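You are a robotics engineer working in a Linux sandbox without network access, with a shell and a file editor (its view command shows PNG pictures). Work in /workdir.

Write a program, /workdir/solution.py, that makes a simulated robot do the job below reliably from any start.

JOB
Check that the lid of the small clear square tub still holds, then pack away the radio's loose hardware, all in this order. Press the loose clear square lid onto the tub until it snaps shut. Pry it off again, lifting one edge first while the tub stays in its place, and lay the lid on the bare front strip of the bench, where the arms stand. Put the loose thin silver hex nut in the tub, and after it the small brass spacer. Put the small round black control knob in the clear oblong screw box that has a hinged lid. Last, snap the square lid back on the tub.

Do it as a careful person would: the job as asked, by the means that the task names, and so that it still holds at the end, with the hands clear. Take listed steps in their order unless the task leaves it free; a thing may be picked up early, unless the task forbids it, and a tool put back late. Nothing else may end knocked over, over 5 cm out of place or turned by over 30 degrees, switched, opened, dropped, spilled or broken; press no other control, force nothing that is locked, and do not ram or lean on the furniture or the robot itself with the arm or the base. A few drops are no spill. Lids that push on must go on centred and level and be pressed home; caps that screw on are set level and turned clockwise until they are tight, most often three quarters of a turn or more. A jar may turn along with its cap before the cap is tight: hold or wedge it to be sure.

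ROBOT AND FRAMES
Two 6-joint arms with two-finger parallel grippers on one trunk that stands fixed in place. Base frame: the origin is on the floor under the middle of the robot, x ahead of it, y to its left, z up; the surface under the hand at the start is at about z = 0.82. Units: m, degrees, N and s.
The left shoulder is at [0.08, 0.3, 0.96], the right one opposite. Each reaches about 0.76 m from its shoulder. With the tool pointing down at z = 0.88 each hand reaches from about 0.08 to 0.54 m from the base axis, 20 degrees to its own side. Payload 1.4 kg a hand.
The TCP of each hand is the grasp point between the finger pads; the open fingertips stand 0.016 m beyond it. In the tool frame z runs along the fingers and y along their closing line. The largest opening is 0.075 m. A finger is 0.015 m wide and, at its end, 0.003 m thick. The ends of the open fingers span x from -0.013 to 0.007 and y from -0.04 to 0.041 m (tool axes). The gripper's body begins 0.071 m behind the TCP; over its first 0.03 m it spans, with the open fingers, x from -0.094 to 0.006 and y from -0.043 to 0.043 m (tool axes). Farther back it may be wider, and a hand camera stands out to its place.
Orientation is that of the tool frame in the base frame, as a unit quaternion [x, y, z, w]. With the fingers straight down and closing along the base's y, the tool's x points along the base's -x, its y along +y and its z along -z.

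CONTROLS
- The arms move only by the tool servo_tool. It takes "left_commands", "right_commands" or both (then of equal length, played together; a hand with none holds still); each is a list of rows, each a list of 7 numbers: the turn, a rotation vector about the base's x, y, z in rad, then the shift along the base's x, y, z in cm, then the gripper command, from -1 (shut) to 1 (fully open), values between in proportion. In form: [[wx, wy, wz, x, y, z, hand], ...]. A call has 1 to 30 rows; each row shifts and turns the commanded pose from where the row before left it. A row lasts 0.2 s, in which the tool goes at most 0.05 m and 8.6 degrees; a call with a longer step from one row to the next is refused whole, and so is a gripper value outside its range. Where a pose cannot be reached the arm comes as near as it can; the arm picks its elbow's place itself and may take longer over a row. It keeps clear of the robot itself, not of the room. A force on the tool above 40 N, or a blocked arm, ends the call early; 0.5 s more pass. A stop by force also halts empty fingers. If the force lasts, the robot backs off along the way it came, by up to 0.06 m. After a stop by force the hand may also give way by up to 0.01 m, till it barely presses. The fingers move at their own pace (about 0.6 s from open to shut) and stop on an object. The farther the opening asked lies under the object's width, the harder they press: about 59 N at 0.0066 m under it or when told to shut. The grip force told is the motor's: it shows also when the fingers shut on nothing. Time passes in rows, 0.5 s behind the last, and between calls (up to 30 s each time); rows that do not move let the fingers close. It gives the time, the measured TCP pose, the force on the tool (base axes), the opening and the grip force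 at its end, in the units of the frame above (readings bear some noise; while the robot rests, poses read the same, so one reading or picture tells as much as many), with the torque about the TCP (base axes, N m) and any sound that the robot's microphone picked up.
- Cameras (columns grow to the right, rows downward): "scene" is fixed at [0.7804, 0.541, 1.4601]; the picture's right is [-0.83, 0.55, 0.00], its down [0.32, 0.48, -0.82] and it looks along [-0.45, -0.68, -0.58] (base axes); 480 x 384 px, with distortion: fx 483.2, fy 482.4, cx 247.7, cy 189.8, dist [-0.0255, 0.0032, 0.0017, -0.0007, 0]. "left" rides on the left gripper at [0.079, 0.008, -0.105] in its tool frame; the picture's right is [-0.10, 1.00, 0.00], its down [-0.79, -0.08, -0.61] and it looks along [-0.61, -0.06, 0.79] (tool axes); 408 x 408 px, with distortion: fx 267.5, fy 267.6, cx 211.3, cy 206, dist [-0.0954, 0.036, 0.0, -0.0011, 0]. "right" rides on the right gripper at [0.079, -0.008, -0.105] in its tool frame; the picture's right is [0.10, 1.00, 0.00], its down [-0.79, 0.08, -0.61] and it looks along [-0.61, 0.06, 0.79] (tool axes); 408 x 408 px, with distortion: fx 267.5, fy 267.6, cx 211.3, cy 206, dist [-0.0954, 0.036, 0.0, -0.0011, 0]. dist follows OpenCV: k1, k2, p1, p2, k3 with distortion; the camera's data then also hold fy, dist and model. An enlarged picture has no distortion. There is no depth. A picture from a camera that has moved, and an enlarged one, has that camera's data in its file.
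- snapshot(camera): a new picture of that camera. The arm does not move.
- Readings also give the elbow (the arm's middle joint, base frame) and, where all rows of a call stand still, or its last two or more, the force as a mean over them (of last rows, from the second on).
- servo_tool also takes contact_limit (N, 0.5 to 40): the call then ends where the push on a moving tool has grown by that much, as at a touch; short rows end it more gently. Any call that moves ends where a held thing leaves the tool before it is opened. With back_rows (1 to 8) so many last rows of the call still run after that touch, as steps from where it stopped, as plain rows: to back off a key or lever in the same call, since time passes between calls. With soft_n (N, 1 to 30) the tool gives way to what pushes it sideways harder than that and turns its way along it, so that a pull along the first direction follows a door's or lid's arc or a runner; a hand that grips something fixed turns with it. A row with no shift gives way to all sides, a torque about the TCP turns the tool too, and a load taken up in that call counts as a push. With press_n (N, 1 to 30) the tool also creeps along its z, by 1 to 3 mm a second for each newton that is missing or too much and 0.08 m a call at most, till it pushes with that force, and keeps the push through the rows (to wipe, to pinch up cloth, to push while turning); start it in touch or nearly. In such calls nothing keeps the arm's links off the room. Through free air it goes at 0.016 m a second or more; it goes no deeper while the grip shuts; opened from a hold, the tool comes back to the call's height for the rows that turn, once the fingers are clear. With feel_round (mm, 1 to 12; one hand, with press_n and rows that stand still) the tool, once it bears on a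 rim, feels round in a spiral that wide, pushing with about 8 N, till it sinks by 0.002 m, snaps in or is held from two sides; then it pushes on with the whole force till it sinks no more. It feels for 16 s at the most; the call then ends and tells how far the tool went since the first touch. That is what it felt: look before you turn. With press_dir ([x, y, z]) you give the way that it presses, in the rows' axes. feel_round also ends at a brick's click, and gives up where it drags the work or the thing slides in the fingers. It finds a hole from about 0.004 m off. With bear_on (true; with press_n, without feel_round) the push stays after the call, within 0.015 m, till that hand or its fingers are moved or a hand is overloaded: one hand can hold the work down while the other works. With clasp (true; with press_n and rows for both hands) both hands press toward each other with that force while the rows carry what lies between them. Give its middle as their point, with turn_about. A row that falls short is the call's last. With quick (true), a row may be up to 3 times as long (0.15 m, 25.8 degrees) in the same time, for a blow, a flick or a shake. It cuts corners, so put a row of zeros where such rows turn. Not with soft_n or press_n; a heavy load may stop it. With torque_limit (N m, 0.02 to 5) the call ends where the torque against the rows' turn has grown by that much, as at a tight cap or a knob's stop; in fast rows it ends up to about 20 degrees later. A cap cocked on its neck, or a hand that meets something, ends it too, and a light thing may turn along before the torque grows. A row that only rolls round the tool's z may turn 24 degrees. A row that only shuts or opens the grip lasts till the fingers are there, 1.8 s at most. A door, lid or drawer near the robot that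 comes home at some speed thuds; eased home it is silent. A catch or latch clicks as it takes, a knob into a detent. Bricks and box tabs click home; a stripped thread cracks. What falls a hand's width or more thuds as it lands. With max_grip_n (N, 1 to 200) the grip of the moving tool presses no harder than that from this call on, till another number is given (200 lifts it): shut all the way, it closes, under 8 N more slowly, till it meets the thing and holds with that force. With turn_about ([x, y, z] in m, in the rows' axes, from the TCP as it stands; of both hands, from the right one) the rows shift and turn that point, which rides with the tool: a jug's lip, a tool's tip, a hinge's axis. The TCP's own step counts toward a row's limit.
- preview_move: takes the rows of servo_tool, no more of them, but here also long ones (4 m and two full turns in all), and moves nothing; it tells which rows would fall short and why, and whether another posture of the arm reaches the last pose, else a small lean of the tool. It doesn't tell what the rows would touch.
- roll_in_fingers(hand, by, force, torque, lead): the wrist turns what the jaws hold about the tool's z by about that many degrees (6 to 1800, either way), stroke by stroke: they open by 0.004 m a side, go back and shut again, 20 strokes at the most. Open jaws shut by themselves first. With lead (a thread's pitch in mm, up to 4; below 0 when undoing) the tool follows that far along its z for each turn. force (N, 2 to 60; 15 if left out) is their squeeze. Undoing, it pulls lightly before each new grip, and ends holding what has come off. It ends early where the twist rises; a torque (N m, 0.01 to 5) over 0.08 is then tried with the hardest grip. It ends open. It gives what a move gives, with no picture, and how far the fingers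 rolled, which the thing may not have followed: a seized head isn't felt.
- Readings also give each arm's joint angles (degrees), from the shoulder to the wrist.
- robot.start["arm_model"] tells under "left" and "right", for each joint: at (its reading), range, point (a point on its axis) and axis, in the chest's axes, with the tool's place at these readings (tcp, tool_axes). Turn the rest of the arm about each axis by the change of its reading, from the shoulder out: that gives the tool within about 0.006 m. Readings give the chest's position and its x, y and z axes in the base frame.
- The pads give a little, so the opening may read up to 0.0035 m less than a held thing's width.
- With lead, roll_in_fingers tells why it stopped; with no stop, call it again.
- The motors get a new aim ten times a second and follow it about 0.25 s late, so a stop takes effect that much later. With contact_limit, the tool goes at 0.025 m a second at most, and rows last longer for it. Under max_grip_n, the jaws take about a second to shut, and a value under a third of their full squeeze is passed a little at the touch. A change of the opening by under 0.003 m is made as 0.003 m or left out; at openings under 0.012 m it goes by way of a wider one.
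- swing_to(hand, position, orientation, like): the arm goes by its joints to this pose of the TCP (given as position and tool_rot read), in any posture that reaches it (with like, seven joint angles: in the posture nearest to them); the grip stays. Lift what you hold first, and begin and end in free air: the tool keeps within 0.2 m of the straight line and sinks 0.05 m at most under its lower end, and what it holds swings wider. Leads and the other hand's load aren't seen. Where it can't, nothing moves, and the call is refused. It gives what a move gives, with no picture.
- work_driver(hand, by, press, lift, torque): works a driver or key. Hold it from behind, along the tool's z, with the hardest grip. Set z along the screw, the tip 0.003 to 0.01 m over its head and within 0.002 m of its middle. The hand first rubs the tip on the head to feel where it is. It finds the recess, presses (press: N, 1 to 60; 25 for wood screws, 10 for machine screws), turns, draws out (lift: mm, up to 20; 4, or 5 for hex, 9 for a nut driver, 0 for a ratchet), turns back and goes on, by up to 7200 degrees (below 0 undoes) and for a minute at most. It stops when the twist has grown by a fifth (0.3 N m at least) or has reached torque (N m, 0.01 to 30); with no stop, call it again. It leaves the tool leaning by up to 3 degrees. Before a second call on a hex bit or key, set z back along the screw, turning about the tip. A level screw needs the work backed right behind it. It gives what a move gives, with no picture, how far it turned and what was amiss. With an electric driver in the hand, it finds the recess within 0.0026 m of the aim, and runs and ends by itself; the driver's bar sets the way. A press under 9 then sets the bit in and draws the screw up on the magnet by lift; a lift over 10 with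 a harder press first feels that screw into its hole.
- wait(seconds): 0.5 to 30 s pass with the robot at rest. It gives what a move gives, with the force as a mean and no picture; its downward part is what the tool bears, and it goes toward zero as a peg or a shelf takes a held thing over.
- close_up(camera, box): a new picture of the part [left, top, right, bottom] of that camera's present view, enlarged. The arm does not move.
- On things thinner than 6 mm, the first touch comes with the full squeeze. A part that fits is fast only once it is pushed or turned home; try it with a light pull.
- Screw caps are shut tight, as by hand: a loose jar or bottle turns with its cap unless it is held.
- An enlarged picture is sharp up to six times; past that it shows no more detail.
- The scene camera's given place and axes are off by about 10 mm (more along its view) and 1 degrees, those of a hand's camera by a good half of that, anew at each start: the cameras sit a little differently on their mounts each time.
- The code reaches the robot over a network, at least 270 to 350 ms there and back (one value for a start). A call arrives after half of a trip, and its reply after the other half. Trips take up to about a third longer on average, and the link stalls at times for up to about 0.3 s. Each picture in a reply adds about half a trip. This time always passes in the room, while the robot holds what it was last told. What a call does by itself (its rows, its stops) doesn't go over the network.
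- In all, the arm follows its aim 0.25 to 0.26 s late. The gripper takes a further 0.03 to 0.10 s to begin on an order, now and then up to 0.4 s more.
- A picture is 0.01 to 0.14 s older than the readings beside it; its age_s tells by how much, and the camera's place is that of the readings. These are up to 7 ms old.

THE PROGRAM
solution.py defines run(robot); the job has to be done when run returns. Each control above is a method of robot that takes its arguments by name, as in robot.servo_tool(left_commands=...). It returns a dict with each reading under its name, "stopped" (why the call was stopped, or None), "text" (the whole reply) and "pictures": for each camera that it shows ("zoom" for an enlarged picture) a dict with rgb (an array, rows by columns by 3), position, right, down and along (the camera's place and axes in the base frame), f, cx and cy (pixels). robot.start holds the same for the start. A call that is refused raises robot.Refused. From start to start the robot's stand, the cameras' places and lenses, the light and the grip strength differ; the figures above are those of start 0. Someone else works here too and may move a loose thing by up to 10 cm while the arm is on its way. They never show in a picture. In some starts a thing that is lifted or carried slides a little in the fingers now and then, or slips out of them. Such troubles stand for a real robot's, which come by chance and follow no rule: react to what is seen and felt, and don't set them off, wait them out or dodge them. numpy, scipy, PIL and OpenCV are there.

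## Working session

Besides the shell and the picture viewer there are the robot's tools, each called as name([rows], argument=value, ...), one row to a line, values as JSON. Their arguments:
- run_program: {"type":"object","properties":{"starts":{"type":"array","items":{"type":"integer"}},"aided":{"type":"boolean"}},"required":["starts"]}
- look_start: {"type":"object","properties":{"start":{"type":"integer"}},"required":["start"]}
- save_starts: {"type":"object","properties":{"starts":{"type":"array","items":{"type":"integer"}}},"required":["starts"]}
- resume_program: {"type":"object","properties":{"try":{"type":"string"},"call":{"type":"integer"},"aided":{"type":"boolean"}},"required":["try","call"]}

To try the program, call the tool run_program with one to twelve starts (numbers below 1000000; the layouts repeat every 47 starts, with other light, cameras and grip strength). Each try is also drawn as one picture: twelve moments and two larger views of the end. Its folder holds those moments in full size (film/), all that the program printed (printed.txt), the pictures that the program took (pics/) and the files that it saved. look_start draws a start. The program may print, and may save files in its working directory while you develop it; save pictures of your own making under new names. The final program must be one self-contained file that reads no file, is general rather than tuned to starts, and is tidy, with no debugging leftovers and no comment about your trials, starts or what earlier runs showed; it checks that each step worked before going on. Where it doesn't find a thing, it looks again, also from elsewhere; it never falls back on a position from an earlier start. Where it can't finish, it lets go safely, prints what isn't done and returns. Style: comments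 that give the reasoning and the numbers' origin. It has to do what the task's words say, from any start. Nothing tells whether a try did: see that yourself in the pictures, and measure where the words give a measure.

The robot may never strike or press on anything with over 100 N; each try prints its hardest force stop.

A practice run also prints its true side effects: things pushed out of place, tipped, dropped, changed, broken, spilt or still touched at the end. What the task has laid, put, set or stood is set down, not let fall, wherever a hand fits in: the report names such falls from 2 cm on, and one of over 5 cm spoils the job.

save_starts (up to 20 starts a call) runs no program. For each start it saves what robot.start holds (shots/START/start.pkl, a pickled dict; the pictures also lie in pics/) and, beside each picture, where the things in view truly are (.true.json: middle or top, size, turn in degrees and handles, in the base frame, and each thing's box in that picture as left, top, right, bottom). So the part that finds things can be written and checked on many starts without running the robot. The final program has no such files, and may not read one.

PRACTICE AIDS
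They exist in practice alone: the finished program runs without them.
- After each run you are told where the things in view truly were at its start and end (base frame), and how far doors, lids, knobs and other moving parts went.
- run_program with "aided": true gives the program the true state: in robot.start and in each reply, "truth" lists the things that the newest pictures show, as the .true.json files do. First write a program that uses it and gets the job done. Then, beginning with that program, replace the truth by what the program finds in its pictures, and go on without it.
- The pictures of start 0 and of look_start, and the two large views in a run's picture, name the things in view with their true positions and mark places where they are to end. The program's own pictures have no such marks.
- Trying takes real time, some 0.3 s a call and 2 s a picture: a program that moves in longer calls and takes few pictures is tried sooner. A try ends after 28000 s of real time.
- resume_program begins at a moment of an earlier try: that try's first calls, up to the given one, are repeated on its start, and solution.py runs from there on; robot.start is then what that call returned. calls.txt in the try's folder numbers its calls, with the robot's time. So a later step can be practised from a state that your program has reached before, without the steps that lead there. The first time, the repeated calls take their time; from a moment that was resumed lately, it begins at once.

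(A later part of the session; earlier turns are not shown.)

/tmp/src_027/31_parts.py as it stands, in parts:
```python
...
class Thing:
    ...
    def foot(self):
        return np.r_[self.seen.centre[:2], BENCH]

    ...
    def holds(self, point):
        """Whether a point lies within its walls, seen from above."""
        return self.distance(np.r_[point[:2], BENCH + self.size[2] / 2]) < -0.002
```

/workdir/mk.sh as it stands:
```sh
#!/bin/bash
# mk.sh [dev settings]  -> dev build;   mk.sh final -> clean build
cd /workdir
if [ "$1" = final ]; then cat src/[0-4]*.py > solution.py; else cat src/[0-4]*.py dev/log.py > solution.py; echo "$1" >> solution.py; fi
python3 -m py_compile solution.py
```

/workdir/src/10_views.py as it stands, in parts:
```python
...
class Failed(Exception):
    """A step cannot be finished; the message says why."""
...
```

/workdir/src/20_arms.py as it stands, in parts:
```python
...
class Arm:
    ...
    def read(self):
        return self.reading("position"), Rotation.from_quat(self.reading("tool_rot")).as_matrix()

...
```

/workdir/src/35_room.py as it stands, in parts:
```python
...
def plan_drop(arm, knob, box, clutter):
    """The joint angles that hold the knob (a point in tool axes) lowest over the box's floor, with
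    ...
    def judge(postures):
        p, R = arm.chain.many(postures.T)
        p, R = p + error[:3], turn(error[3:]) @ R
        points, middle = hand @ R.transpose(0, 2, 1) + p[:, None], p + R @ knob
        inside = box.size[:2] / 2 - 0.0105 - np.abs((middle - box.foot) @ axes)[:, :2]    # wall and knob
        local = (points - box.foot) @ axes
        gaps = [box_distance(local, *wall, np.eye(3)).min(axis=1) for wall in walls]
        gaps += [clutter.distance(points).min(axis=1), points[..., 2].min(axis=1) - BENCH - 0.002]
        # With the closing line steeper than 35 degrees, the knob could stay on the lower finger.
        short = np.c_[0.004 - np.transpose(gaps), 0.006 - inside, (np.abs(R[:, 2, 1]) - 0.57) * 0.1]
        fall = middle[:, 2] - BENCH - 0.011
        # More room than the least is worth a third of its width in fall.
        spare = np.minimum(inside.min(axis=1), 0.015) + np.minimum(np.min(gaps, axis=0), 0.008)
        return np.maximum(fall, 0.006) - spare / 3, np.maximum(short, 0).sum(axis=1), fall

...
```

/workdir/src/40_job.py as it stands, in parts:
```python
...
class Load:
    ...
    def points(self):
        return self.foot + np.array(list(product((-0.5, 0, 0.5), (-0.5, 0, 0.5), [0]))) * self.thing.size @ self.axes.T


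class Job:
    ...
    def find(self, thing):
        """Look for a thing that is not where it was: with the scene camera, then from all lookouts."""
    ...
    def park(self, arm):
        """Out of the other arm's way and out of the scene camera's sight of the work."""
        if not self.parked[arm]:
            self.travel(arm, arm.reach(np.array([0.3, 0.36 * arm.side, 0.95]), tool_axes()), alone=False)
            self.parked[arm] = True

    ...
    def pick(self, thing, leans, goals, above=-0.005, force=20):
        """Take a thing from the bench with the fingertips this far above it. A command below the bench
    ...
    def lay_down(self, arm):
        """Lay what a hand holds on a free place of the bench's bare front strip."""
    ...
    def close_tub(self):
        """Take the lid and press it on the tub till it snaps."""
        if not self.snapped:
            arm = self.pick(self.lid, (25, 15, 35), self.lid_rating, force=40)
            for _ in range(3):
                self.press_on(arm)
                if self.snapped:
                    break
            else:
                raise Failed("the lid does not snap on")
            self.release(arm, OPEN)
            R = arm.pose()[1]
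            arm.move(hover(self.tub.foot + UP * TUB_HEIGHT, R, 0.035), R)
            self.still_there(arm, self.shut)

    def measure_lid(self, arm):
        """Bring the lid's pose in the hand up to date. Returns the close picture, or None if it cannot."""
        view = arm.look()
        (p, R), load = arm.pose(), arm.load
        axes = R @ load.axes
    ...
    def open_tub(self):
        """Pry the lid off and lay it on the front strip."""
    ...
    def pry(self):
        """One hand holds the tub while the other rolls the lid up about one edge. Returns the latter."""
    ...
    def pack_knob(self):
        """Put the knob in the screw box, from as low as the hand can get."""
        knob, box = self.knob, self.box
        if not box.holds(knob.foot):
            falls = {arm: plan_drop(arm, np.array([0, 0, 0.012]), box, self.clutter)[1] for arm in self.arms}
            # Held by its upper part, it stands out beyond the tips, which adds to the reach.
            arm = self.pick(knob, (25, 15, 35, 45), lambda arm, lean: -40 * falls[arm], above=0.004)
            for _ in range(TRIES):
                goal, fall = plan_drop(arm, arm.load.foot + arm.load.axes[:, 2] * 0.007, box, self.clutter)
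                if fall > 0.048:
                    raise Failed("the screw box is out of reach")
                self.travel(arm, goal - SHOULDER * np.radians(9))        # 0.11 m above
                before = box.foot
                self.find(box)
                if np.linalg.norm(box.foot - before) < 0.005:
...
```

run_program(starts=[3,24], aided=true)

```text
start 3: the program ran to its end; ended at 157 s after 67 calls; force stops 0; side effects: none; picture: runs/028_start3/film.png
truly, at the start (base frame, m): clear nut tub middle [0.47, -0.04, 0.832], turned -90.0 degrees; brass spacer middle [0.515, 0.08, 0.823], turned -90.0 degrees; spare control knob middle [0.59, 0.14, 0.827], turned -90.0 degrees; clear screw box middle [0.773, -0.014, 0.834], turned -72.0 degrees; clear tub lid middle [0.4, 0.08, 0.822], turned -90.0 degrees; tester's sliding jaw middle [0.634, 0.286, 0.842], slid to -0.0 (shut 0.0, open 0.006); cell tester middle [0.649, 0.32, 0.833], turned -90.0 degrees; blue cell tray middle [0.605, 0.46, 0.827], turned -90.0 degrees; battery pack middle [0.655, -0.207, 0.829], turned -89.0 degrees; back cover middle [0.66, -0.216, 0.824], turned -89.0 degrees; precision screwdriver middle [0.735, -0.316, 0.825], turned -131.0 degrees; small hex driver middle [0.743, -0.372, 0.826], turned -154.0 degrees; green filter board middle [0.65, -0.53, 0.826], turned -82.0 degrees; open radio middle [0.66, -0.044, 0.845], turned -90.0 degrees; silicone work mat middle [0.718, -0.108, 0.822], turned -87.0 degrees; silver hex key middle [0.753, -0.157, 0.822], turned 71.0 degrees
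truly, at the end (base frame, m): clear nut tub middle [0.47, -0.04, 0.832], turned -90.0 degrees; brass spacer middle [0.515, 0.08, 0.823], turned -90.0 degrees; spare control knob middle [0.767, -0.022, 0.83], turned -176.0 degrees; clear screw box middle [0.773, -0.013, 0.834], turned -72.0 degrees; clear tub lid middle [0.4, 0.08, 0.822], turned -90.0 degrees; tester's sliding jaw middle [0.634, 0.286, 0.842], slid to -0.0 (shut 0.0, open 0.006); cell tester middle [0.649, 0.32, 0.833], turned -90.0 degrees; green filter board middle [0.65, -0.53, 0.826], turned -82.0 degrees; battery pack middle [0.655, -0.207, 0.829], turned -89.0 degrees; back cover middle [0.66, -0.216, 0.824], turned -89.0 degrees; steel dish middle [0.6, -0.635, 0.834], turned -90.0 degrees; small hex driver middle [0.743, -0.372, 0.826], turned -154.0 degrees; precision screwdriver middle [0.735, -0.316, 0.825], turned -131.0 degrees
truly, parts that move: tester's sliding jaw slides from 0 (shut) to 6 (open) mm: -0 at the start, -0 to -0 on the way, -0 at the end; clear screw box lid turns from 0 (shut) to 175 (open) degrees: 95 at the start, 95 to 95 on the way, 95 at the end
26.1  -68.5] miss [-0.6 -0.4  2.1] F [-3.   2.   0.6] q [18.1 47.8 63.  36.1 99.4 14. ] told [18.1 47.8  0.  62.8 36.3 99.4 14.1]
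   #43 108s at l [599.  141.1 883.7] h-0 l35 tip47.2 miss [-0.6 -0.4  2.1] [ 0.2 -0.4 -0.3]
   #44 108s NOT LOCATED l [599.  141.1 883.7] h-0 l35 tip47.2
   #45 108s see knob ok 0.88 [592.  140.2 827. ] y0.0 rise0.0 [true [590. 140. 827.] y-90.0 t0 z[0.82, 0.834]]
   #46 111s grip 31 gap 30.9 l [600.8 140.8 884.5] h-0 l36 tip48.0 F [-5.1  2.5 -1.3]
   #48 114s move l 2 [-14.7  -0.5 -28.9] miss [-1.9 -0.3 -1.5] F [ 1.7 -0.5 -2.2] q [18.6 46.4 71.9 29.5 99.1 14.7] told [18.6 46.3  0.  72.  29.4 99.2 14.8]
   #49 116s move l 1 [  1.9   0.3 -13.5] miss [ 3.1 -1.3  5.3] F [ 5.6 -2.7  1.2] q [18.7 47.2 72.9 26.5 99.8 15.1] told [18.7 47.1  0.  73.  26.4 99.7 15. ]
   #52 119s settle l True [-0.9  0.9  0.7] [ 0.3  0.2 -0. ]
   #53 122s grip 0 gap 16.7 l [584.3 141.  838.8] h-0 l35 tip2.2 F [-0.6  1.7  1.3]
   #53 122s drop plan left [ 0.4  0.1 14. ] ('fall 45', array([755.8,   3.5, 875. ]), array([ 23.7,  79.8,  26. ,   4.8,  85.6, -37.6]))
   #54 128s move l 1 [-0.2  0.1 35. ] miss [ 1.6  1.7 -0.2] F [ 3.5 -2.3 -2.5] q [18.5 45.4 69.1 33.2 99.8 14.4] told [18.5 45.5  0.  69.  33.2 99.8 14.4]
   #55 132s move l 1 [ 161.4 -134.8  120.8] miss [-0.8 -1.1  5.5] F [-12.6   6.8  -1. ] q [ 23.8  70.6  25.4   5.4  85.3 -37.8] told [ 23.8  70.5   0.   25.8   5.   85.3 -37.8]
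   #55 132s at l [746.4   6.9 999.9] h-36 l79 tip172.0 miss [-0.8 -1.1  5.5] [-0.  -0.3 -0.4]
   #55 132s FIND screw box
   #56 132s see screw box ok 0.84 [774.1 -14.7 846. ] y107.7 rise3.0 [true [773. -14. 834.] y-72.0 t0 z[0.821, 0.846]]
   #57 138s move l 1 [  -1.2    2.  -107.2] miss [ 0.3 -1.6  2.1] F [ 4.3 -0.9  0.4] q [ 23.9  78.4  27.    3.5  85.9 -37.4] told [ 23.9  78.6   0.   26.6   3.7  85.9 -37.3]
   #57 138s settle l True [ 0.3 -1.6  2.1] [-0.5 -0.6  0.2]
   #58 139s settle l True [0.3 1.6 0.7] [-0.2  0.1  0.4]
   #59 139s release knob est [756.1   5.2 875.6] [true [757.   5. 874.] y-132.0 t43 z[0.86, 0.887]]
   #60 141s grip 27 gap 26.5 l [744.2   9.8 881.8] h-41 l70 tip51.6 F [ 1.1 -1.1  0. ]
   #62 146s move l 2 [  2.8  -1.3 114.3] miss [-0.3 -2.3 14.4] F [ 8.7 -2.6 -1.1] q [ 23.8  70.5  24.4   5.2  85.5 -37.1] told [ 23.8  70.6   0.   24.2   5.4  85.4 -37. ]
   #64 153s move l 2 [-446.8  353.8  -60.5] miss [-1.7 -0.2 -1. ] F [-1.6  1.1 -0.1] q [-11.1   3.5 108.1  69.2  88.8 -11.4] told [-11.1   3.6   0.  108.1  69.3  88.8 -11.3]
#67 157s ALL DONE real 255

start 24: the program ran to its end; ended at 156 s after 69 calls; force stops 0; side effects: none; picture: runs/028_start24/film.png
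truly, at the start (base frame, m): clear nut tub middle [0.42, -0.04, 0.832], turned -90.0 degrees; thin hex nut middle [0.445, -0.22, 0.821], turned -90.0 degrees; brass spacer middle [0.465, 0.08, 0.823], turned -90.0 degrees; spare control knob middle [0.54, 0.14, 0.827], turned -90.0 degrees; clear screw box middle [0.723, -0.014, 0.834], turned -72.0 degrees; tester's sliding jaw middle [0.584, 0.286, 0.842], slid to -0.0 (shut 0.0, open 0.006); black AA cell middle [0.555, 0.41, 0.829], turned 2.0 degrees; cell tester middle [0.599, 0.32, 0.833], turned -90.0 degrees; purple AA cell middle [0.555, 0.43, 0.829], turned 0.0 degrees; orange AA cell middle [0.555, 0.45, 0.829], turned -2.0 degrees; blue cell tray middle [0.555, 0.46, 0.827], turned -90.0 degrees; clear tub lid middle [0.35, 0.08, 0.822], turned -90.0 degrees; red AA cell middle [0.555, 0.47, 0.829], turned 2.0 degrees; battery pack middle [0.605, -0.207, 0.829], turned -89.0 degrees; back cover middle [0.61, -0.216, 0.824], turned -89.0 degrees; blue AA cell middle [0.555, 0.49, 0.829], turned 0.0 degrees
truly, at the end (base frame, m): clear nut tub middle [0.42, -0.04, 0.832], turned -90.0 degrees; thin hex nut middle [0.445, -0.22, 0.821], turned -90.0 degrees; brass spacer middle [0.465, 0.08, 0.823], turned -90.0 degrees; spare control knob middle [0.728, -0.005, 0.83], turned -120.0 degrees; clear screw box middle [0.722, -0.012, 0.834], turned -72.0 degrees; black AA cell middle [0.555, 0.41, 0.829], turned 2.0 degrees; purple AA cell middle [0.555, 0.43, 0.829], turned 0.0 degrees; orange AA cell middle [0.555, 0.45, 0.829], turned -2.0 degrees; blue cell tray middle [0.555, 0.46, 0.827], turned -90.0 degrees; red AA cell middle [0.555, 0.47, 0.829], turned 2.0 degrees; clear tub lid middle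 [0.35, 0.08, 0.822], turned -90.0 degrees; blue AA cell middle [0.555, 0.49, 0.829], turned 0.0 degrees; tester's sliding jaw middle [0.584, 0.286, 0.842], slid to -0.0 (shut 0.0, open 0.006); green AA cell middle [0.555, 0.51, 0.829], turned -2.0 degrees; cell tester middle [0.599, 0.32, 0.833], turned -90.0 degrees; battery pack middle [0.605, -0.207, 0.829], turned -89.0 degrees
truly, parts that move: tester's sliding jaw slides from 0 (shut) to 6 (open) mm: -0 at the start, -0 to -0 on the way, -0 at the end; clear screw box lid turns from 0 (shut) to 175 (open) degrees: 95 at the start, 95 to 95.1 on the way, 95.1 at the end
.3,  26.2,  20.3,  67.2, -38.6]))
   #41 61s grip plan knob left (0, 25, 0.017)
   #43 106s move l 1 [ 253.8 -216.5  -69.9] miss [-1.4 -1.2  1.3] F [-11.3   3.4  -1.6] q [19.1 41.8 70.  41.2 96.8 17.7] told [19.1 41.8  0.  70.  41.3 96.8 17.7]
   #43 106s at l [547.7 140.4 883.3] h-0 l26 tip46.3 miss [-1.4 -1.2  1.3] [ 0.1 -0.7 -0.1]
   #45 106s see knob ok 0.91 [538.8 141.6 827. ] y0.0 rise0.0 [true [540. 140. 827.] y-90.0 t0 z[0.82, 0.834]]
   #46 109s grip 31 gap 30.4 l [549.1 140.4 883.5] h-0 l25 tip46.5 F [-3.6  1.2 -0.7]
   #47 110s move l 1 [-14.    1.2 -27.5] miss [-0.6 -1.5 -2.1] F [ 6.8 -2.5  0. ] q [19.6 40.7 78.6 34.5 96.2 18. ] told [19.6 40.7  0.  78.5 34.5 96.3 18. ]
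   #48 112s move l 1 [  0.6   1.5 -12.9] miss [0.8 1.3 2.6] F [-0.6 -0.4  1.2] q [19.4 41.1 80.3 31.9 96.7 18.4] told [19.4 41.1  0.  80.4 31.8 96.7 18.4]
   #50 114s settle l True [-0.5 -0.2 -0.2] [ 0.1 -0.  -0.1]
   #51 117s grip 0 gap 16.5 l [535. 141. 840.] h0 l25 tip3.0 F [ 0.6 -0.2  2.2]
   #51 117s drop plan left [ 2.  -0.  13.4] ('fall 15', array([718.4,   1.4, 844.7]), array([24. , 76.8, 26.3, 17.4, 86.9,  0.3]))
   #52 123s move l 1 [ 0.1 -0.  35. ] miss [ 1.6  0.1 -1.8] F [ 3.9 -1.8 -2.1] q [19.5 39.4 76.3 37.4 96.5 18.5] told [19.5 39.3  0.  76.5 37.3 96.5 18.6]
   #53 126s move l 1 [ 180.1 -138.6   88.9] miss [ 3.1 -1.4  5.9] F [12.2 -4.8  2.3] q [24.  68.1 25.5 16.6 87.   0.2] told [24.1 67.8  0.  25.9 16.4 87.   0.2]
   #53 126s at l [719.9   1.2 967.9] h-26 l67 tip136.2 miss [ 3.1 -1.4  5.9] [-0.4 -1.3  0.1]
   #53 126s FIND screw box
   #54 126s see screw box ok 0.75 [723.8  -9.8 846. ] y108.7 rise2.0 [true [723. -14. 834.] y-72.0 t0 z[0.821, 0.846]]
   #55 132s move l 1 [  -9.     4.  -102.2] miss [-2.7 -1.4 -0.7] F [-5.8  2.5  0.7] q [24.1 75.6 26.4 18.1 86.5  0.2] told [24.1 75.3  0.  27.  17.8 86.6  0.3]
   #57 134s settle l True [ 1.6  0.1 -1.5] [-0.1  0.  -0. ]
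   #60 137s settle l True [ 1.4 -1.7 -0.7] [-0.2 -0.  -0.1]
   #61 137s release knob est [719.8  -0.4 844.1] [true [716.   1. 841.] y-116.0 t32 z[0.83, 0.851]]
   #62 140s grip 27 gap 26.4 l [712.3   3.7 854.2] h-26 l58 tip20.5 F [ 6.5 -2.6  0.6]
   #64 145s move l 2 [  7.3  -3.3 108.9] miss [ 3.  -1.5  8.9] F [-8.5  3.  -1. ] q [24.  70.5 20.4 18.5 86.7  0.3] told [24.  70.5  0.  20.3 18.6 86.7  0.3]
   #66 152s move l 2 [-422.6  361.   -22. ] miss [-1.5 -1.  -1.8] F [ 0.6  0.1 -3. ] q [-12.7   3.  108.5  66.8  88.6 -12.4] told [-12.7   3.    0.  108.5  66.9  88.5 -12.4]
#69 156s ALL DONE real 272
```

```bash
cd /workdir; python3 - <<'E'
s=open('src/35_room.py').read()
s=s.replace('''        # More room than the least is worth a third of its width in fall.
        spare = np.minimum(inside.min(axis=1), 0.015) + np.minimum(np.min(gaps, axis=0), 0.008)
        return np.maximum(fall, 0.006) - spare / 3, np.maximum(short, 0).sum(axis=1), fall''','''        # Out here the hand may be 5 mm from where it is reckoned, so more room is worth some fall.
        spare = np.minimum(inside.min(axis=1), 0.015) / 3 + np.minimum(np.min(gaps, axis=0), 0.008)
        return np.maximum(fall, 0.015) + 2 * np.maximum(fall - 0.04, 0) - spare, np.maximum(short, 0).sum(axis=1), fall''')
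open('src/35_room.py','w').write(s)
s=open('src/40_job.py').read()
s=s.replace('''            falls = {arm: plan_drop(arm, np.array([0, 0, 0.012]), box, self.clutter)[1] for arm in self.arms}
''','')
s=s.replace("lambda arm, lean: -40 * falls[arm], above=0.004)","lambda arm, lean: -20 * np.linalg.norm(box.foot - arm.chain.points[0]),\n                            above=0.004)")
s=s.replace('''        if self.snapped:
            self.lay_down(self.pry())
        for arm in self.arms:
            self.park(arm)
        self.find(self.lid)
        if self.lid.foot[0] > self.front + 0.15 or self.tub.holds(self.lid.foot):
            self.lay_down(self.pick(self.lid, (25, 15, 35), lambda arm, lean: 0, force=40))
            self.open_tub()
''','''        if self.snapped:
            self.lay_down(self.pry())
        if not self.lid_on_strip():
            self.lay_down(self.pick(self.lid, (25, 15, 35), lambda arm, lean: 0, force=40))
            if not self.lid_on_strip():
                raise Failed("the lid does not lie on the front strip")

    def lid_on_strip(self):
        for arm in self.arms:
            self.park(arm)
        self.find(self.lid)
        return self.lid.foot[0] < self.front + 0.15 and not self.tub.holds(self.lid.foot)
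''')
open('src/40_job.py','w').write(s)
E
./mk.sh
```

```text
(no output)
```

run_program(starts=[5,6,7,8], aided=true)

```text
start 5: the program ran to its end; ended at 432 s after 250 calls; force stops 0; side effects: none; picture: runs/029_start5/film.png
truly, at the start (base frame, m): clear nut tub middle [0.37, -0.09, 0.832], turned -90.0 degrees; thin hex nut middle [0.395, -0.27, 0.821], turned -90.0 degrees; brass spacer middle [0.415, 0.03, 0.823], turned -90.0 degrees; spare control knob middle [0.49, 0.09, 0.827], turned -90.0 degrees; clear screw box middle [0.673, -0.064, 0.834], turned -72.0 degrees; black AA cell middle [0.505, 0.36, 0.829], turned 2.0 degrees; tester's sliding jaw middle [0.534, 0.236, 0.842], slid to -0.0 (shut 0.0, open 0.006); cell tester middle [0.549, 0.27, 0.833], turned -90.0 degrees; blue cell tray middle [0.505, 0.41, 0.827], turned -90.0 degrees; red AA cell middle [0.505, 0.42, 0.829], turned 2.0 degrees; battery pack middle [0.555, -0.257, 0.829], turned -89.0 degrees; back cover middle [0.56, -0.266, 0.824], turned -89.0 degrees; blue AA cell middle [0.505, 0.44, 0.829], turned 0.0 degrees; green AA cell middle [0.505, 0.46, 0.829], turned -2.0 degrees; precision screwdriver middle [0.635, -0.366, 0.825], turned -131.0 degrees; open radio middle [0.56, -0.094, 0.845], turned -90.0 degrees
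truly, at the end (base frame, m): clear nut tub middle [0.365, -0.087, 0.832], turned -92.0 degrees; thin hex nut middle [0.352, -0.09, 0.822], turned -121.0 degrees; brass spacer middle [0.37, -0.076, 0.824], turned -88.0 degrees; spare control knob middle [0.688, -0.065, 0.831], turned -21.0 degrees; clear screw box middle [0.673, -0.064, 0.834], turned -72.0 degrees; tester's sliding jaw middle [0.534, 0.236, 0.842], slid to -0.0 (shut 0.0, open 0.006); clear tub lid middle [0.365, -0.087, 0.843], turned -2.0 degrees; battery pack middle [0.555, -0.257, 0.829], turned -89.0 degrees; back cover middle [0.56, -0.266, 0.824], turned -89.0 degrees; precision screwdriver middle [0.635, -0.366, 0.825], turned -131.0 degrees; small hex driver middle [0.643, -0.422, 0.826], turned -154.0 degrees; green filter board middle [0.55, -0.58, 0.826], turned -82.0 degrees; open radio middle [0.56, -0.094, 0.845], turned -90.0 degrees; silicone work mat middle [0.618, -0.158, 0.822], turned -87.0 degrees; silver hex key middle [0.653, -0.207, 0.822], turned 71.0 degrees; dark hex key middle [0.654, -0.23, 0.822], turned -122.0 degrees
truly, parts that move: tester's sliding jaw slides from 0 (shut) to 6 (open) mm: -0 at the start, -0 to -0 on the way, -0 at the end; scale's tare key slides from 0 (shut) to 2 (open) mm: -0 at the start, -0 to -0 on the way, -0 at the end; clear screw box lid turns from 0 (shut) to 175 (open) degrees: 95 at the start, 95 to 95 on the way, 95 at the end; scale's power key slides from 0 (shut) to 2 (open) mm: -0 at the start, -0 to -0 on the way, -0 at the end
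01 355s move r 2 [ 199.5 -164.4   87.9] miss [ 0.4 -1.2 -5.7] F [10.6  2.6  0.8]
   #201 355s at r [681.9 -79.2 950.4] h56 l51 tip116.0 miss [ 0.4 -1.2 -5.7] [-0.2  0.5  0.1]
   #201 355s FIND screw box
   #202 355s see screw box ok 0.78 [672.8 -65.2 846. ] y108.2 rise2.3 [true [673. -64. 834.] y-72.0 t0 z[0.821, 0.846]]
   #203 360s settle r True [-1.4  0.9  1.7] [ 0.1 -0.5 -0.2]
   #206 364s settle r True [-1.5 -0.3 -0.7] [-0.1  0.  -0.2]
   #207 364s release knob est [678.7 -74.6 848. ] [true [678. -73. 851.] y-53.0 t13 z[0.841, 0.86]]
   #208 367s grip 27 gap 26.9 r [673.  -80.6 858.5] h57 l43 tip22.9 F [ 1.9  0.1 -0.4]
   #210 372s move r 2 [ 7.2  2.2 98.6] miss [-0.6  0.3 -1. ] F [-4.1 -1.5 -2.6]
#212 376s === STEP 6 snap the lid back on the tub real 799
   #212 376s grip plan lid right (0, 25, 0.063)
   #214 381s at r [ 312.3 -201.   884.2] h-2 l25 tip47.1 miss [-1.1 -0.3  2.1] [0.2 0.  0.1]
   #216 381s see lid ok 1.00 [ 301.5 -201.   824.5] y-1.8 rise0.1 [true [ 304. -201.  822.] y-91.0 t0 z[0.82, 0.824]]
   #219 387s settle r True [ 0.  -0.3 -1.1] [-0.1  0.  -0.2]
   #221 391s grip 0 gap 62.0 r [ 298.9 -200.5  836.3] h-1 l25 tip-0.8 F [-1.3  0.7  9.8]
   #223 397s at r [366.6 -69.6 885.1] h88 l25 tip48.1 miss [ 1.5  2.  -0.2] [ 0.2 -0.1  0.1]
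   #225 397s see tub ok 0.88 [364.4 -84.3 844. ] y87.7 rise-0.2 [true [366. -84. 832.] y-92.0 t0 z[0.82, 0.844]]
   #228 400s lid in hand moved [ 0.1 -0.2  0.5] [ 0.1 -0.2  0.2] est [364.3 -83.2 855.2] [true [366. -83. 857.] y-2.0 t0 z[0.855, 0.86]]
   #232 407s settle r True [-0.2 -0.3 -0.4] [0.2 0.1 0.2]
   #236 411s settle r True [-0.3 -0.  -0.2] [-0.   0.3  0.2]
   #237 413s push r [362.7 -88.3 857.2] h88 l24 tip20.1 F[ 0.7 -0.2  5.1] T[ 0.5 -0.2  0. ] g62.0 
   #238 414s push r [361.3 -89.3 856.5] h89 l24 tip19.5 F[ 1.8 -0.4  7.6] T[-0.1  0.   0.7] g62.0 
   #239 416s HEARD snap
   #239 416s push r [361.3 -90.6 855. ] h88 l24 tip17.9 F[ 1.3  0.8 10.7] T[ 0.  -0.6 -0.5] g62.0 
   #240 417s push r [359.7 -91.  854.2] h88 l24 tip17.2 F[-3.  -1.6 13.3] T[ 0.6  0.  -0.5] g62.0 
   #241 419s push r [362.1 -88.8 857.2] h88 l24 tip20.1 F[-0.9 -1.2  1. ] T[-0.3 -0.4 -0.2] g62.0 [true [364. -87. 832.] y-92.0 t0 z[0.82, 0.844]] [true [365. -87. 843.] y-2.0 t1 z[0.84, 0.846]]
   #243 419s release lid est [362.3 -86.3 842.6] [true [365. -87. 843.] y-2.0 t1 z[0.84, 0.846]]
   #247 423s see shut tub ok 0.97 [363.  -87.8 845.2] y-1.8 rise-1.0 [true [365. -87. 843.] y-2.0 t0 z[0.841, 0.845]]
#250 431s ALL DONE real 906

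start 6: the program ran to its end; ended at 200 s after 106 calls; force stops 0; side effects: none; picture: runs/029_start6/film.png
truly, at the start (base frame, m): clear nut tub middle [0.42, -0.09, 0.832], turned -90.0 degrees; thin hex nut middle [0.445, -0.27, 0.821], turned -90.0 degrees; brass spacer middle [0.465, 0.03, 0.823], turned -90.0 degrees; spare control knob middle [0.54, 0.09, 0.827], turned -90.0 degrees; clear screw box middle [0.723, -0.064, 0.834], turned -72.0 degrees; black AA cell middle [0.555, 0.36, 0.829], turned 2.0 degrees; purple AA cell middle [0.555, 0.38, 0.829], turned 0.0 degrees; blue cell tray middle [0.555, 0.41, 0.827], turned -90.0 degrees; tester's sliding jaw middle [0.584, 0.236, 0.842], slid to -0.0 (shut 0.0, open 0.006); cell tester middle [0.599, 0.27, 0.833], turned -90.0 degrees; battery pack middle [0.605, -0.257, 0.829], turned -89.0 degrees; back cover middle [0.61, -0.266, 0.824], turned -89.0 degrees; clear tub lid middle [0.35, 0.03, 0.822], turned -90.0 degrees; precision screwdriver middle [0.685, -0.366, 0.825], turned -131.0 degrees; open radio middle [0.61, -0.094, 0.845], turned -90.0 degrees; small hex driver middle [0.693, -0.422, 0.826], turned -154.0 degrees
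truly, at the end (base frame, m): clear nut tub middle [0.42, -0.09, 0.832], turned -90.0 degrees; thin hex nut middle [0.445, -0.27, 0.821], turned -90.0 degrees; brass spacer middle [0.465, 0.03, 0.823], turned -90.0 degrees; spare control knob middle [0.54, 0.09, 0.827], turned -90.0 degrees; clear screw box middle [0.723, -0.064, 0.834], turned -72.0 degrees; black AA cell middle [0.553, 0.361, 0.829], turned 1.0 degrees; purple AA cell middle [0.553, 0.381, 0.829], turned 0.0 degrees; orange AA cell middle [0.554, 0.401, 0.829], turned -2.0 degrees; blue cell tray middle [0.551, 0.411, 0.827], turned -91.0 degrees; red AA cell middle [0.553, 0.421, 0.829], turned 1.0 degrees; blue AA cell middle [0.552, 0.441, 0.829], turned -1.0 degrees; green AA cell middle [0.552, 0.461, 0.829], turned -3.0 degrees; tester's sliding jaw middle [0.584, 0.236, 0.842], slid to -0.0 (shut 0.0, open 0.006); cell tester middle [0.599, 0.27, 0.833], turned -90.0 degrees; battery pack middle [0.605, -0.257, 0.829], turned -89.0 degrees; back cover middle [0.61, -0.266, 0.824], turned -89.0 degrees
truly, parts that move: tester's sliding jaw slides from 0 (shut) to 6 (open) mm: -0 at the start, -0 to -0 on the way, -0 at the end; scale's power key slides from 0 (shut) to 2 (open) mm: -0 at the start, -0 to -0 on the way, -0 at the end; scale's tare key slides from 0 (shut) to 2 (open) mm: -0 at the start, -0 to -0 on the way, -0 at the end
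1s see knob ok 0.90 [538.8  87.5 827. ] y0.0 rise0.0 [true [540.  90. 827.] y-90.0 t0 z[0.82, 0.834]]
   #41 61s see screw box ok 0.92 [723.5 -66.1 846. ] y108.3 rise-2.3 [true [723. -64. 834.] y-72.0 t0 z[0.821, 0.846]]
   front 0.25096925267986414
#41 61s === STEP 1 snap the lid on the tub real 184
   #41 61s grip plan lid left (90, 35, 0.063)
   #44 97s at l [557.1 387.  878.2] h90 l35 tip41.7 miss [-1.3  1.  -3.3] [ 0.   0.9 -0. ]
   #46 97s see lid NO 0.77 [553.4 387.9 824.5] y-1.7 rise-0.1 [true [350.  30. 822.] y-90.0 t0 z[0.82, 0.824]]
   #46 97s see lid ok 0.89 [554.3 387.7 824.5] y-0.1 rise0.6 [true [350.  30. 822.] y-90.0 t0 z[0.82, 0.824]]
   #50 104s settle l True [-1.   0.6  0.6] [ 0.3 -0.1  0.3]
   #52 108s grip 0 gap 69.3 l [554.6 382.  835. ] h90 l35 tip-1.6 F [-7.5  0.9  1. ]
Trouble while trying to snap the lid on the tub: the fingers have not caught the lid.
   #57 118s grip plan lid left (90, 35, 0.063)
   #60 125s at l [552.3 398.5 877.6] h90 l35 tip41.0 miss [-2.   1.7 -4. ] [0.1 0.6 0.4]
   #62 125s see lid ok 0.89 [553.3 386.7 824.5] y0.2 rise-0.2 [true [350.  30. 822.] y-90.0 t0 z[0.82, 0.824]]
   #66 132s settle l True [-1.   0.4 -0.1] [ 0.  -0.  -0.1]
   #68 135s grip 0 gap 69.3 l [552.2 381.7 834.9] h90 l36 tip-1.6 F [ 4.4 -0.3  2.5]
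Trouble while trying to snap the lid on the tub: the fingers have not caught the lid.
   #73 145s grip plan lid left (90, 35, 0.063)
   #76 152s at l [551.9 397.2 879. ] h91 l35 tip42.5 miss [-1.4  1.4 -2.5] [-0.2  0.2  0.4]
   #78 152s see lid ok 0.87 [551.  387.1 824.5] y-1.6 rise-0.1 [true [350.  30. 822.] y-90.0 t0 z[0.82, 0.824]]
   #81 158s settle l True [ 0.2 -0.2  1.4] [ 0.2 -0.3 -0.3]
   #83 161s grip 0 gap 69.3 l [549.8 382.9 835.1] h89 l35 tip-1.4 F [-0.7  0.1  3.2]
Trouble while trying to snap the lid on the tub: the fingers have not caught the lid.
   #88 171s grip plan lid left (90, 35, 0.063)
   #92 180s move l 2 [  0.4   1.1 -24.6] miss [2.3 1.4 2.7] F [-2.4  0.2 -1.1]
   #92 180s at l [553.6 397.5 884.2] h89 l35 tip47.7 miss [2.3 1.4 2.7] [ 0.3 -0.5  0.3]
   #93 180s NOT LOCATED l [553.6 397.5 884.2] h89 l35 tip47.7
   #94 180s see lid ok 0.84 [546.6 385.  824.5] y-0.9 rise-0.2 [true [350.  30. 822.] y-90.0 t0 z[0.82, 0.824]]
   #97 186s move l 1 [  2.   -0.  -12.4] miss [ 0.7 -1.3  7.9] F [-2.9  1.4  2.4]
   #100 189s settle l False [1.1 1.1 6.5] [ 0.3 -0.9  0.4]
Trouble while trying to snap the lid on the tub: something keeps the fingers from the lid.
#106 200s NOT DONE real 378

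start 7: the program ran to its end; ended at 402 s after 240 calls; force stops 0; side effects: none; picture: runs/029_start7/film.png
truly, at the start (base frame, m): clear nut tub middle [0.42, 0.01, 0.832], turned -90.0 degrees; thin hex nut middle [0.445, -0.17, 0.821], turned -90.0 degrees; brass spacer middle [0.465, 0.13, 0.823], turned -90.0 degrees; spare control knob middle [0.54, 0.19, 0.827], turned -90.0 degrees; clear screw box middle [0.723, 0.036, 0.834], turned -72.0 degrees; clear tub lid middle [0.35, 0.13, 0.822], turned -90.0 degrees; tester's sliding jaw middle [0.584, 0.336, 0.842], slid to -0.0 (shut 0.0, open 0.006); cell tester middle [0.599, 0.37, 0.833], turned -90.0 degrees; black AA cell middle [0.555, 0.46, 0.829], turned 2.0 degrees; purple AA cell middle [0.555, 0.48, 0.829], turned 0.0 degrees; back cover middle [0.61, -0.166, 0.824], turned -89.0 degrees; battery pack middle [0.605, -0.157, 0.829], turned -89.0 degrees; orange AA cell middle [0.555, 0.5, 0.829], turned -2.0 degrees; blue cell tray middle [0.555, 0.51, 0.827], turned -90.0 degrees; green filter board middle [0.6, -0.48, 0.826], turned -82.0 degrees; red AA cell middle [0.555, 0.52, 0.829], turned 2.0 degrees
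truly, at the end (base frame, m): clear nut tub middle [0.417, 0.021, 0.832], turned -91.0 degrees; thin hex nut middle [0.406, 0.014, 0.822], turned -119.0 degrees; brass spacer middle [0.407, 0.031, 0.824], turned -88.0 degrees; spare control knob middle [0.72, 0.056, 0.83], turned -113.0 degrees; clear screw box middle [0.722, 0.04, 0.834], turned -74.0 degrees; black AA cell middle [0.555, 0.46, 0.829], turned 2.0 degrees; tester's sliding jaw middle [0.584, 0.336, 0.842], slid to -0.0 (shut 0.0, open 0.006); purple AA cell middle [0.555, 0.48, 0.829], turned 0.0 degrees; orange AA cell middle [0.555, 0.5, 0.829], turned -2.0 degrees; cell tester middle [0.599, 0.37, 0.833], turned -90.0 degrees; blue cell tray middle [0.555, 0.51, 0.827], turned -90.0 degrees; red AA cell middle [0.555, 0.52, 0.829], turned 2.0 degrees; blue AA cell middle [0.555, 0.54, 0.829], turned 0.0 degrees; green filter board middle [0.6, -0.48, 0.826], turned -82.0 degrees; green AA cell middle [0.555, 0.56, 0.829], turned -2.0 degrees; steel dish middle [0.55, -0.585, 0.834], turned -90.0 degrees
truly, parts that move: tester's sliding jaw slides from 0 (shut) to 6 (open) mm: -0 at the start, -0 to -0 on the way, -0 at the end; clear screw box lid turns from 0 (shut) to 175 (open) degrees: 95 at the start, 95 to 95.3 on the way, 95.3 at the end
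 26.4, 23. , 86.9,  0.4]))
   #192 328s move l 2 [ 180.2 -139.6   90.9] miss [5.2 1.8 7.6] F [12.3 -4.6 -0.8]
   #192 328s at l [727.3  54.8 970.4] h-21 l67 tip138.7 miss [5.2 1.8 7.6] [-0.4 -1.8  0.2]
   #192 328s FIND screw box
   #193 328s see screw box ok 0.73 [728.3  39.8 846. ] y108.2 rise-0.4 [true [723.  36. 834.] y-72.0 t0 z[0.821, 0.846]]
   #194 334s settle l True [-0.9  0.1 -3.5] [0.1 0.1 0.3]
   #197 337s settle l False [-2.3  0.6 -2.5] [-0.  -0.4  0.4]
   #198 337s release knob est [721.5  53.1 844.1] [true [714.  56. 843.] y-111.0 t31 z[0.832, 0.853]]
   #199 339s grip 27 gap 27.6 l [712.2  56.2 852.8] h-21 l57 tip19.1 F [-4.7  1.9  1.6]
#202 348s === STEP 6 snap the lid back on the tub real 762
   #202 348s grip plan lid right (0, 25, 0.063)
   #204 353s at r [348.9 -81.4 880. ] h-2 l25 tip43.0 miss [ 0.6 -0.3 -2. ] [-0.5  0.3 -0. ]
   #206 353s see lid ok 0.97 [336.4 -80.6 824.5] y-2.0 rise-0.5 [true [332. -84. 822.] y-92.0 t0 z[0.82, 0.824]]
   #210 360s settle r True [ 0.1  0.4 -0.9] [-0.2 -0.3  0.1]
   #212 364s grip 0 gap 62.1 r [335.  -79.8 836.2] h-2 l25 tip-0.8 F [-0.8 -1.   6.1]
   #214 369s at r [424.3  37.4 886.3] h89 l26 tip49.3 miss [ 1.5 -0.3  1.1] [ 0.4  0.2 -0.1]
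   #216 369s see tub ok 0.90 [422.2  23.9 844. ] y-0.9 rise-0.3 [true [418.  21. 832.] y-91.0 t0 z[0.82, 0.844]]
   #218 372s NOT LOCATED r [422.4  21.9 869.8] h89 l25 tip32.7
   #219 372s lid in hand moved [ 0.  -0.3 -0.2] [ 0.7 -0.1 -0.2] est [422.5  23.3 853.7] [true [418.  21. 855.] y0.0 t1 z[0.853, 0.858]]
   #223 378s settle r True [ 0.4  0.4 -0.3] [ 0.2 -0.1  0.1]
   #226 381s settle r True [0.2 0.1 0.8] [ 0.1  0.  -0.1]
   #227 382s push r [421.3  21.3 857.2] h89 l25 tip20.2 F[-4.2 -2.9  3.9] T[ 0.8 -0.9 -0.7] g62.1 
   #228 384s push r [421.   21.  856.3] h89 l25 tip19.3 F[-4.2 -2.3  5.9] T[ 1.4 -1.1 -0.8] g62.1 
   #229 385s HEARD snap
   #229 385s push r [421.1  20.8 854.2] h89 l24 tip17.1 F[-0.7 -0.8 10.7] T[-0.7 -1.4  0.1] g62.1 
   #230 387s push r [421.1  20.2 853.6] h89 l24 tip16.5 F[ 2.3  1.6 15.4] T[ 0.2 -1.2  0.4] g62.1 
   #231 389s push r [421.5  22.8 857.3] h89 l25 tip20.3 F[5.2 3.4 1. ] T[-0.6  0.8  0.1] g62.1 [true [417.  21. 833.] y-91.0 t1 z[0.82, 0.845]] [true [417.  21. 843.] y0.0 t1 z[0.841, 0.846]]
   #233 389s release lid est [421.4  24.1 843.5] [true [417.  21. 843.] y0.0 t1 z[0.841, 0.846]]
   #237 393s see shut tub ok 1.00 [422.3  23.7 845.2] y-0.7 rise-0.6 [true [417.  21. 843.] y0.0 t0 z[0.841, 0.845]]
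#240 402s ALL DONE real 863

start 8: the program ran to its end; ended at 398 s after 230 calls; force stops 0; side effects: nut tub was pushed out of place; picture: runs/029_start8/film.png
truly, at the start (base frame, m): clear nut tub middle [0.47, -0.04, 0.832], turned -90.0 degrees; thin hex nut middle [0.495, -0.22, 0.821], turned -90.0 degrees; brass spacer middle [0.515, 0.08, 0.823], turned -90.0 degrees; spare control knob middle [0.59, 0.14, 0.827], turned -90.0 degrees; clear screw box middle [0.773, -0.014, 0.834], turned -72.0 degrees; clear tub lid middle [0.4, 0.08, 0.822], turned -90.0 degrees; black AA cell middle [0.605, 0.41, 0.829], turned 2.0 degrees; tester's sliding jaw middle [0.634, 0.286, 0.842], slid to -0.0 (shut 0.0, open 0.006); purple AA cell middle [0.605, 0.43, 0.829], turned 0.0 degrees; cell tester middle [0.649, 0.32, 0.833], turned -90.0 degrees; orange AA cell middle [0.605, 0.45, 0.829], turned -2.0 degrees; blue cell tray middle [0.605, 0.46, 0.827], turned -90.0 degrees; red AA cell middle [0.605, 0.47, 0.829], turned 2.0 degrees; battery pack middle [0.655, -0.207, 0.829], turned -89.0 degrees; back cover middle [0.66, -0.216, 0.824], turned -89.0 degrees; blue AA cell middle [0.605, 0.49, 0.829], turned 0.0 degrees
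truly, at the end (base frame, m): clear nut tub middle [0.485, -0.066, 0.832], turned -128.0 degrees; thin hex nut middle [0.495, -0.22, 0.821], turned -90.0 degrees; brass spacer middle [0.515, 0.08, 0.823], turned -90.0 degrees; spare control knob middle [0.59, 0.14, 0.827], turned -90.0 degrees; clear screw box middle [0.773, -0.014, 0.834], turned -72.0 degrees; clear tub lid middle [0.377, -0.115, 0.822], turned 148.0 degrees; black AA cell middle [0.605, 0.41, 0.829], turned 2.0 degrees; purple AA cell middle [0.605, 0.43, 0.829], turned 0.0 degrees; orange AA cell middle [0.605, 0.45, 0.829], turned -2.0 degrees; blue cell tray middle [0.605, 0.46, 0.827], turned -90.0 degrees; red AA cell middle [0.605, 0.47, 0.829], turned 2.0 degrees; blue AA cell middle [0.605, 0.49, 0.829], turned 0.0 degrees; green AA cell middle [0.605, 0.51, 0.829], turned -2.0 degrees; tester's sliding jaw middle [0.634, 0.286, 0.842], slid to -0.0 (shut 0.0, open 0.006); cell tester middle [0.649, 0.32, 0.833], turned -90.0 degrees; battery pack middle [0.655, -0.207, 0.829], turned -89.0 degrees
truly, parts that move: tester's sliding jaw slides from 0 (shut) to 6 (open) mm: -0 at the start, -0 to -0 on the way, -0 at the end; clear screw box lid turns from 0 (shut) to 175 (open) degrees: 95 at the start, 95 to 95 on the way, 95 at the end
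2, 0.824]]
   #174 306s grip plan lid right (0, 25, 0.063)
   #177 318s at r [ 389.8 -110.2  879.7] h59 l25 tip42.6 miss [ 0.8  0.4 -2.3] [-0.2  0.4 -0. ]
   #179 318s see lid ok 1.00 [ 382.5 -120.6  824.5] y58.7 rise-0.2 [true [ 377. -117.  822.] y147.0 t0 z[0.82, 0.824]]
   #183 325s settle r True [-0.7 -0.2 -1.2] [ 0.2 -0.2  0.2]
   #185 328s grip 0 gap 62.2 r [ 381.3 -125.3  836.6] h58 l25 tip-0.4 F [-2.4 -0.6  4.3]
   #188 333s at r [ 378.6 -122.8  852.5] h58 l25 tip15.4 miss [-0.6  1.1 -0.5] [-0.2  0.2 -0. ]
   #191 335s release lid est [ 382.  -121.4  823.3] [true [ 375. -117.  823.] y147.0 t0 z[0.821, 0.825]]
   #194 342s FIND lid
   #195 342s see lid ok 1.00 [481.9 -59.4 824.5] y53.4 rise0.5 [true [ 375. -117.  822.] y147.0 t0 z[0.82, 0.824]]
Trouble while trying to pry the lid off and lay it on the front strip: the lid does not lie on the front strip.
   #197 346s FIND lid
   #198 346s see lid ok 1.00 [481.9 -59.5 824.5] y53.4 rise0.6 [true [ 375. -117.  822.] y147.0 t0 z[0.82, 0.824]]
   #198 346s grip plan lid left (270, 25, 0.063)
   #200 353s at l [494.1 -68.2 883.4] h-37 l26 tip46.4 miss [ 3.2 -2.   1.4] [-0.3 -0.6 -0.3]
   #202 353s see lid NO 0.63 [491.6 -63.5 824.5] y53.6 rise-2.1 [true [ 375. -117.  822.] y147.0 t0 z[0.82, 0.824]]
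   #202 353s see lid NO 0.58 [491.5 -63.7 824.5] y53.3 rise-1.0 [true [ 375. -117.  822.] y147.0 t0 z[0.82, 0.824]]
   #202 353s FIND lid
   #203 353s see lid ok 1.00 [ 381.3 -120.3  824.5] y58.8 rise-1.8 [true [ 375. -117.  822.] y147.0 t0 z[0.82, 0.824]]
   #203 353s grip plan lid right (0, 25, 0.063)
   #207 367s move r 2 [ 82.8 251.2 -73.7] miss [-0.7  0.7 -2. ] F [-3.2 -0.4 -1.8]
   #207 367s at r [ 386.5 -110.   880. ] h59 l25 tip43.0 miss [-0.7  0.7 -2. ] [ 0.2  0.1 -0.1]
   #209 367s see lid ok 1.00 [ 380.5 -120.7  824.5] y58.7 rise-0.4 [true [ 375. -117.  822.] y147.0 t0 z[0.82, 0.824]]
   #214 375s settle r True [ 0.4  0.2 -0.7] [-0.2  0.  -0.3]
   #216 378s grip 0 gap 62.2 r [ 380.1 -122.6  837.6] h58 l25 tip0.6 F [-1.4 -0.2  5.3]
   #219 383s at r [ 378.2 -121.1  851. ] h59 l25 tip13.9 miss [-2.5  0.4 -2.7] [-0.4  0.5  0.1]
   #222 385s release lid est [ 381.  -119.5  823.8] [true [ 377. -115.  825.] y148.0 t1 z[0.823, 0.828]]
   #225 392s FIND lid
   #226 392s see lid ok 1.00 [481.9 -59.4 824.5] y53.4 rise0.7 [true [ 377. -115.  822.] y148.0 t0 z[0.82, 0.824]]
Trouble while trying to pry the lid off and lay it on the front strip: the lid does not lie on the front strip.
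#230 398s NOT DONE real 798
```

```bash
cd /workdir; sed -n '1,12p' runs/029_start6/printed.txt | cut -c1-200; awk '/STEP 2/{f=1} f{print} /Trouble/{if(f)exit}' runs/029_start8/printed.txt | cut -c1-330
```

```text
#0 0s === STEP 0 look over the bench real 0
   rescale 1.0002 12
   #38 61s see tub ok 0.96 [419.5 -92.1 844. ] y-0.1 rise0.0 [true [420. -90. 832.] y-90.0 t0 z[0.82, 0.844]]
   #38 61s see lid ok 0.87 [558.4 376.9 824.5] y-0.2 rise7.0 [true [350.  30. 822.] y-90.0 t0 z[0.82, 0.824]]
   #38 61s see nut ok 0.95 [ 444.6 -272.2  822. ] y0.2 rise0.0 [true [ 445. -270.  821.] y-90.0 t0 z[0.82, 0.822]]
   #38 61s see spacer ok 0.91 [464.6  27.4 823. ] y90.0 rise0.0 [true [465.  30. 823.] y-90.0 t0 z[0.82, 0.826]]
   #38 61s see knob ok 0.90 [538.8  87.5 827. ] y0.0 rise0.0 [true [540.  90. 827.] y-90.0 t0 z[0.82, 0.834]]
   #41 61s see screw box ok 0.92 [723.5 -66.1 846. ] y108.3 rise-2.3 [true [723. -64. 834.] y-72.0 t0 z[0.821, 0.846]]
   front 0.25096925267986414
#41 61s === STEP 1 snap the lid on the tub real 184
   #41 61s grip plan lid left (90, 35, 0.063)
   #44 97s at l [557.1 387.  878.2] h90 l35 tip41.7 miss [-1.3  1.  -3.3] [ 0.   0.9 -0. ]
#79 138s === STEP 2 pry the lid off and lay it on the front strip real 298
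   #81 148s at l [472.2   3.2 907.9] h-89 l45 tip72.3 miss [ 1.2 -3.4 -1.2] [-0.2  0.  -0.2]
   #83 148s see shut tub ok 0.77 [472.6 -42.  845.2] y0.6 rise-2.0 [true [469. -40. 843.] y180.0 t0 z[0.841, 0.845]]
   #86 154s see shut tub ok 0.87 [470.5 -43.2 845.2] y0.7 rise1.0 [true [469. -40. 843.] y180.0 t0 z[0.841, 0.845]]
   #93 163s settle l True [ 0.7 -0.2  0.5] [-0.1  0.1  0. ]
   #95 166s settle r True [ 0.1 -0.9  0.6] [0.1 0.2 0.5]
   #96 168s grip 0 gap 62.2 l [472.5 -13.9 854. ] h-89 l45 tip18.4 F [-2.2  1.1  0. ]
   #97 174s grip 0 gap 62.2 r [470.4 -66.9 850. ] h91 l47 tip15.0 F [-2.3 -1.5  0.4]
   #98 176s push r [471.1 -67.6 850.6] h91 l47 tip15.6 F[-4.3 -1.3  0.5] T[-0.5  0.5  0.4] g61.9 | l [472.3 -14.2 854. ] h-89 l45 tip18.4 F[-0.7  0.3  2.9] T[ 1.1 -0.8 -0.5] g62.2 
   #99 177s push r [471.2 -66.7 850.3] h91 l47 tip15.3 F[-4.4 -2.1  0.6] T[0.9 1.4 0.3] g61.9 | l [472.1 -14.2 853.9] h-89 l45 tip18.3 F[0.3 1.2 2.1] T[ 0.5 -2.  -0.3] g62.2 
   #100 179s push r [471.7 -66.4 850.8] h91 l47 tip15.8 F[ 1.  -0.7 -0.5] T[-0.2  4.3  1.1] g61.9 | l [472.2 -14.1 854.2] h-89 l45 tip18.7 F[ 5.6 -0.5  1.4] T[ 0.9 -3.1 -1.2] g62.2 
   #101 181s push r [467.8 -58.5 855.3] h93 l48 tip20.5 F[-7.4 -0.6  2.5] T[-1.2  6.  -1.3] g23.5 | l [482.8  -5.9 853.6] h-86 l45 tip18.0 F[0.5 1.7 2.3] T[ 0.1 -6.6  2.5] g62.2 
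   #102 182s push r [493.1 -60.1 867.1] h93 l50 tip32.9 F[-2.3 -0.7 -0.6] T[0.3 1.6 0.4] g0.0 | l [467.6  -9.6 855.2] h-87 l46 tip19.8 F[0.5 1.5 3. ] T[ 0.2 -2.5  0.8] g62.2 
   #103 184s push r [502.  -60.6 872.3] h93 l51 tip38.4 F[ 0.5  0.4 -0.3] T[-0.1  1.2 -0.2] g0.0 | l [458.  -12.4 855.7] h-88 l47 tip20.4 F[-2.8  2.9  3.9] T[ 0.2 -2.4 -0.1] g62.2 
   #104 185s push r [508.3 -57.7 877.5] h93 l52 tip43.8 F[-1.2  0.1 -0.5] T[ 0.4  1.  -0.1] g0.0 | l [452.  -14.  856.6] h-88 l47 tip21.4 F[-1.6  1.8  4.2] T[ 0.5 -2.1  0.9] g62.2 
   #105 187s push r [505.3 -62.8 865.3] h94 l50 tip31.3 F[-2.3 -1.2  2.2] T[ 0.8  0.  -0.4] g0.0 | l [440.4 -18.2 859.5] h-88 l48 tip24.6 F[-5.4  2.7 -0.9] T[ 0.4 -1.3  0.2] g62.2 
   #106 188s push r [501.5 -69.1 851.9] h94 l48 tip17.5 F[ 1.  -0.5  1.7] T[0.7 0.5 0.1] g0.0 | l [440.6 -25.  868.4] h-89 l51 tip33.8 F[-2.7  1.7 -2. ] T[ 0.6 -0.6  0.1] g62.2 
   #107 190s push r [499.6 -74.4 844.2] h95 l46 tip9.6 F[-2.5 -0.5  2.4] T[ 0.7  1.1 -0.2] g0.0 | l [442.9 -28.8 880. ] h-89 l52 tip45.5 F[ 5.8 -1.7 -2.8] T[ 1.6  0.2 -0.2] g62.2 
Trouble while trying to pry the lid off and lay it on the front strip: the lid does not come off.
```

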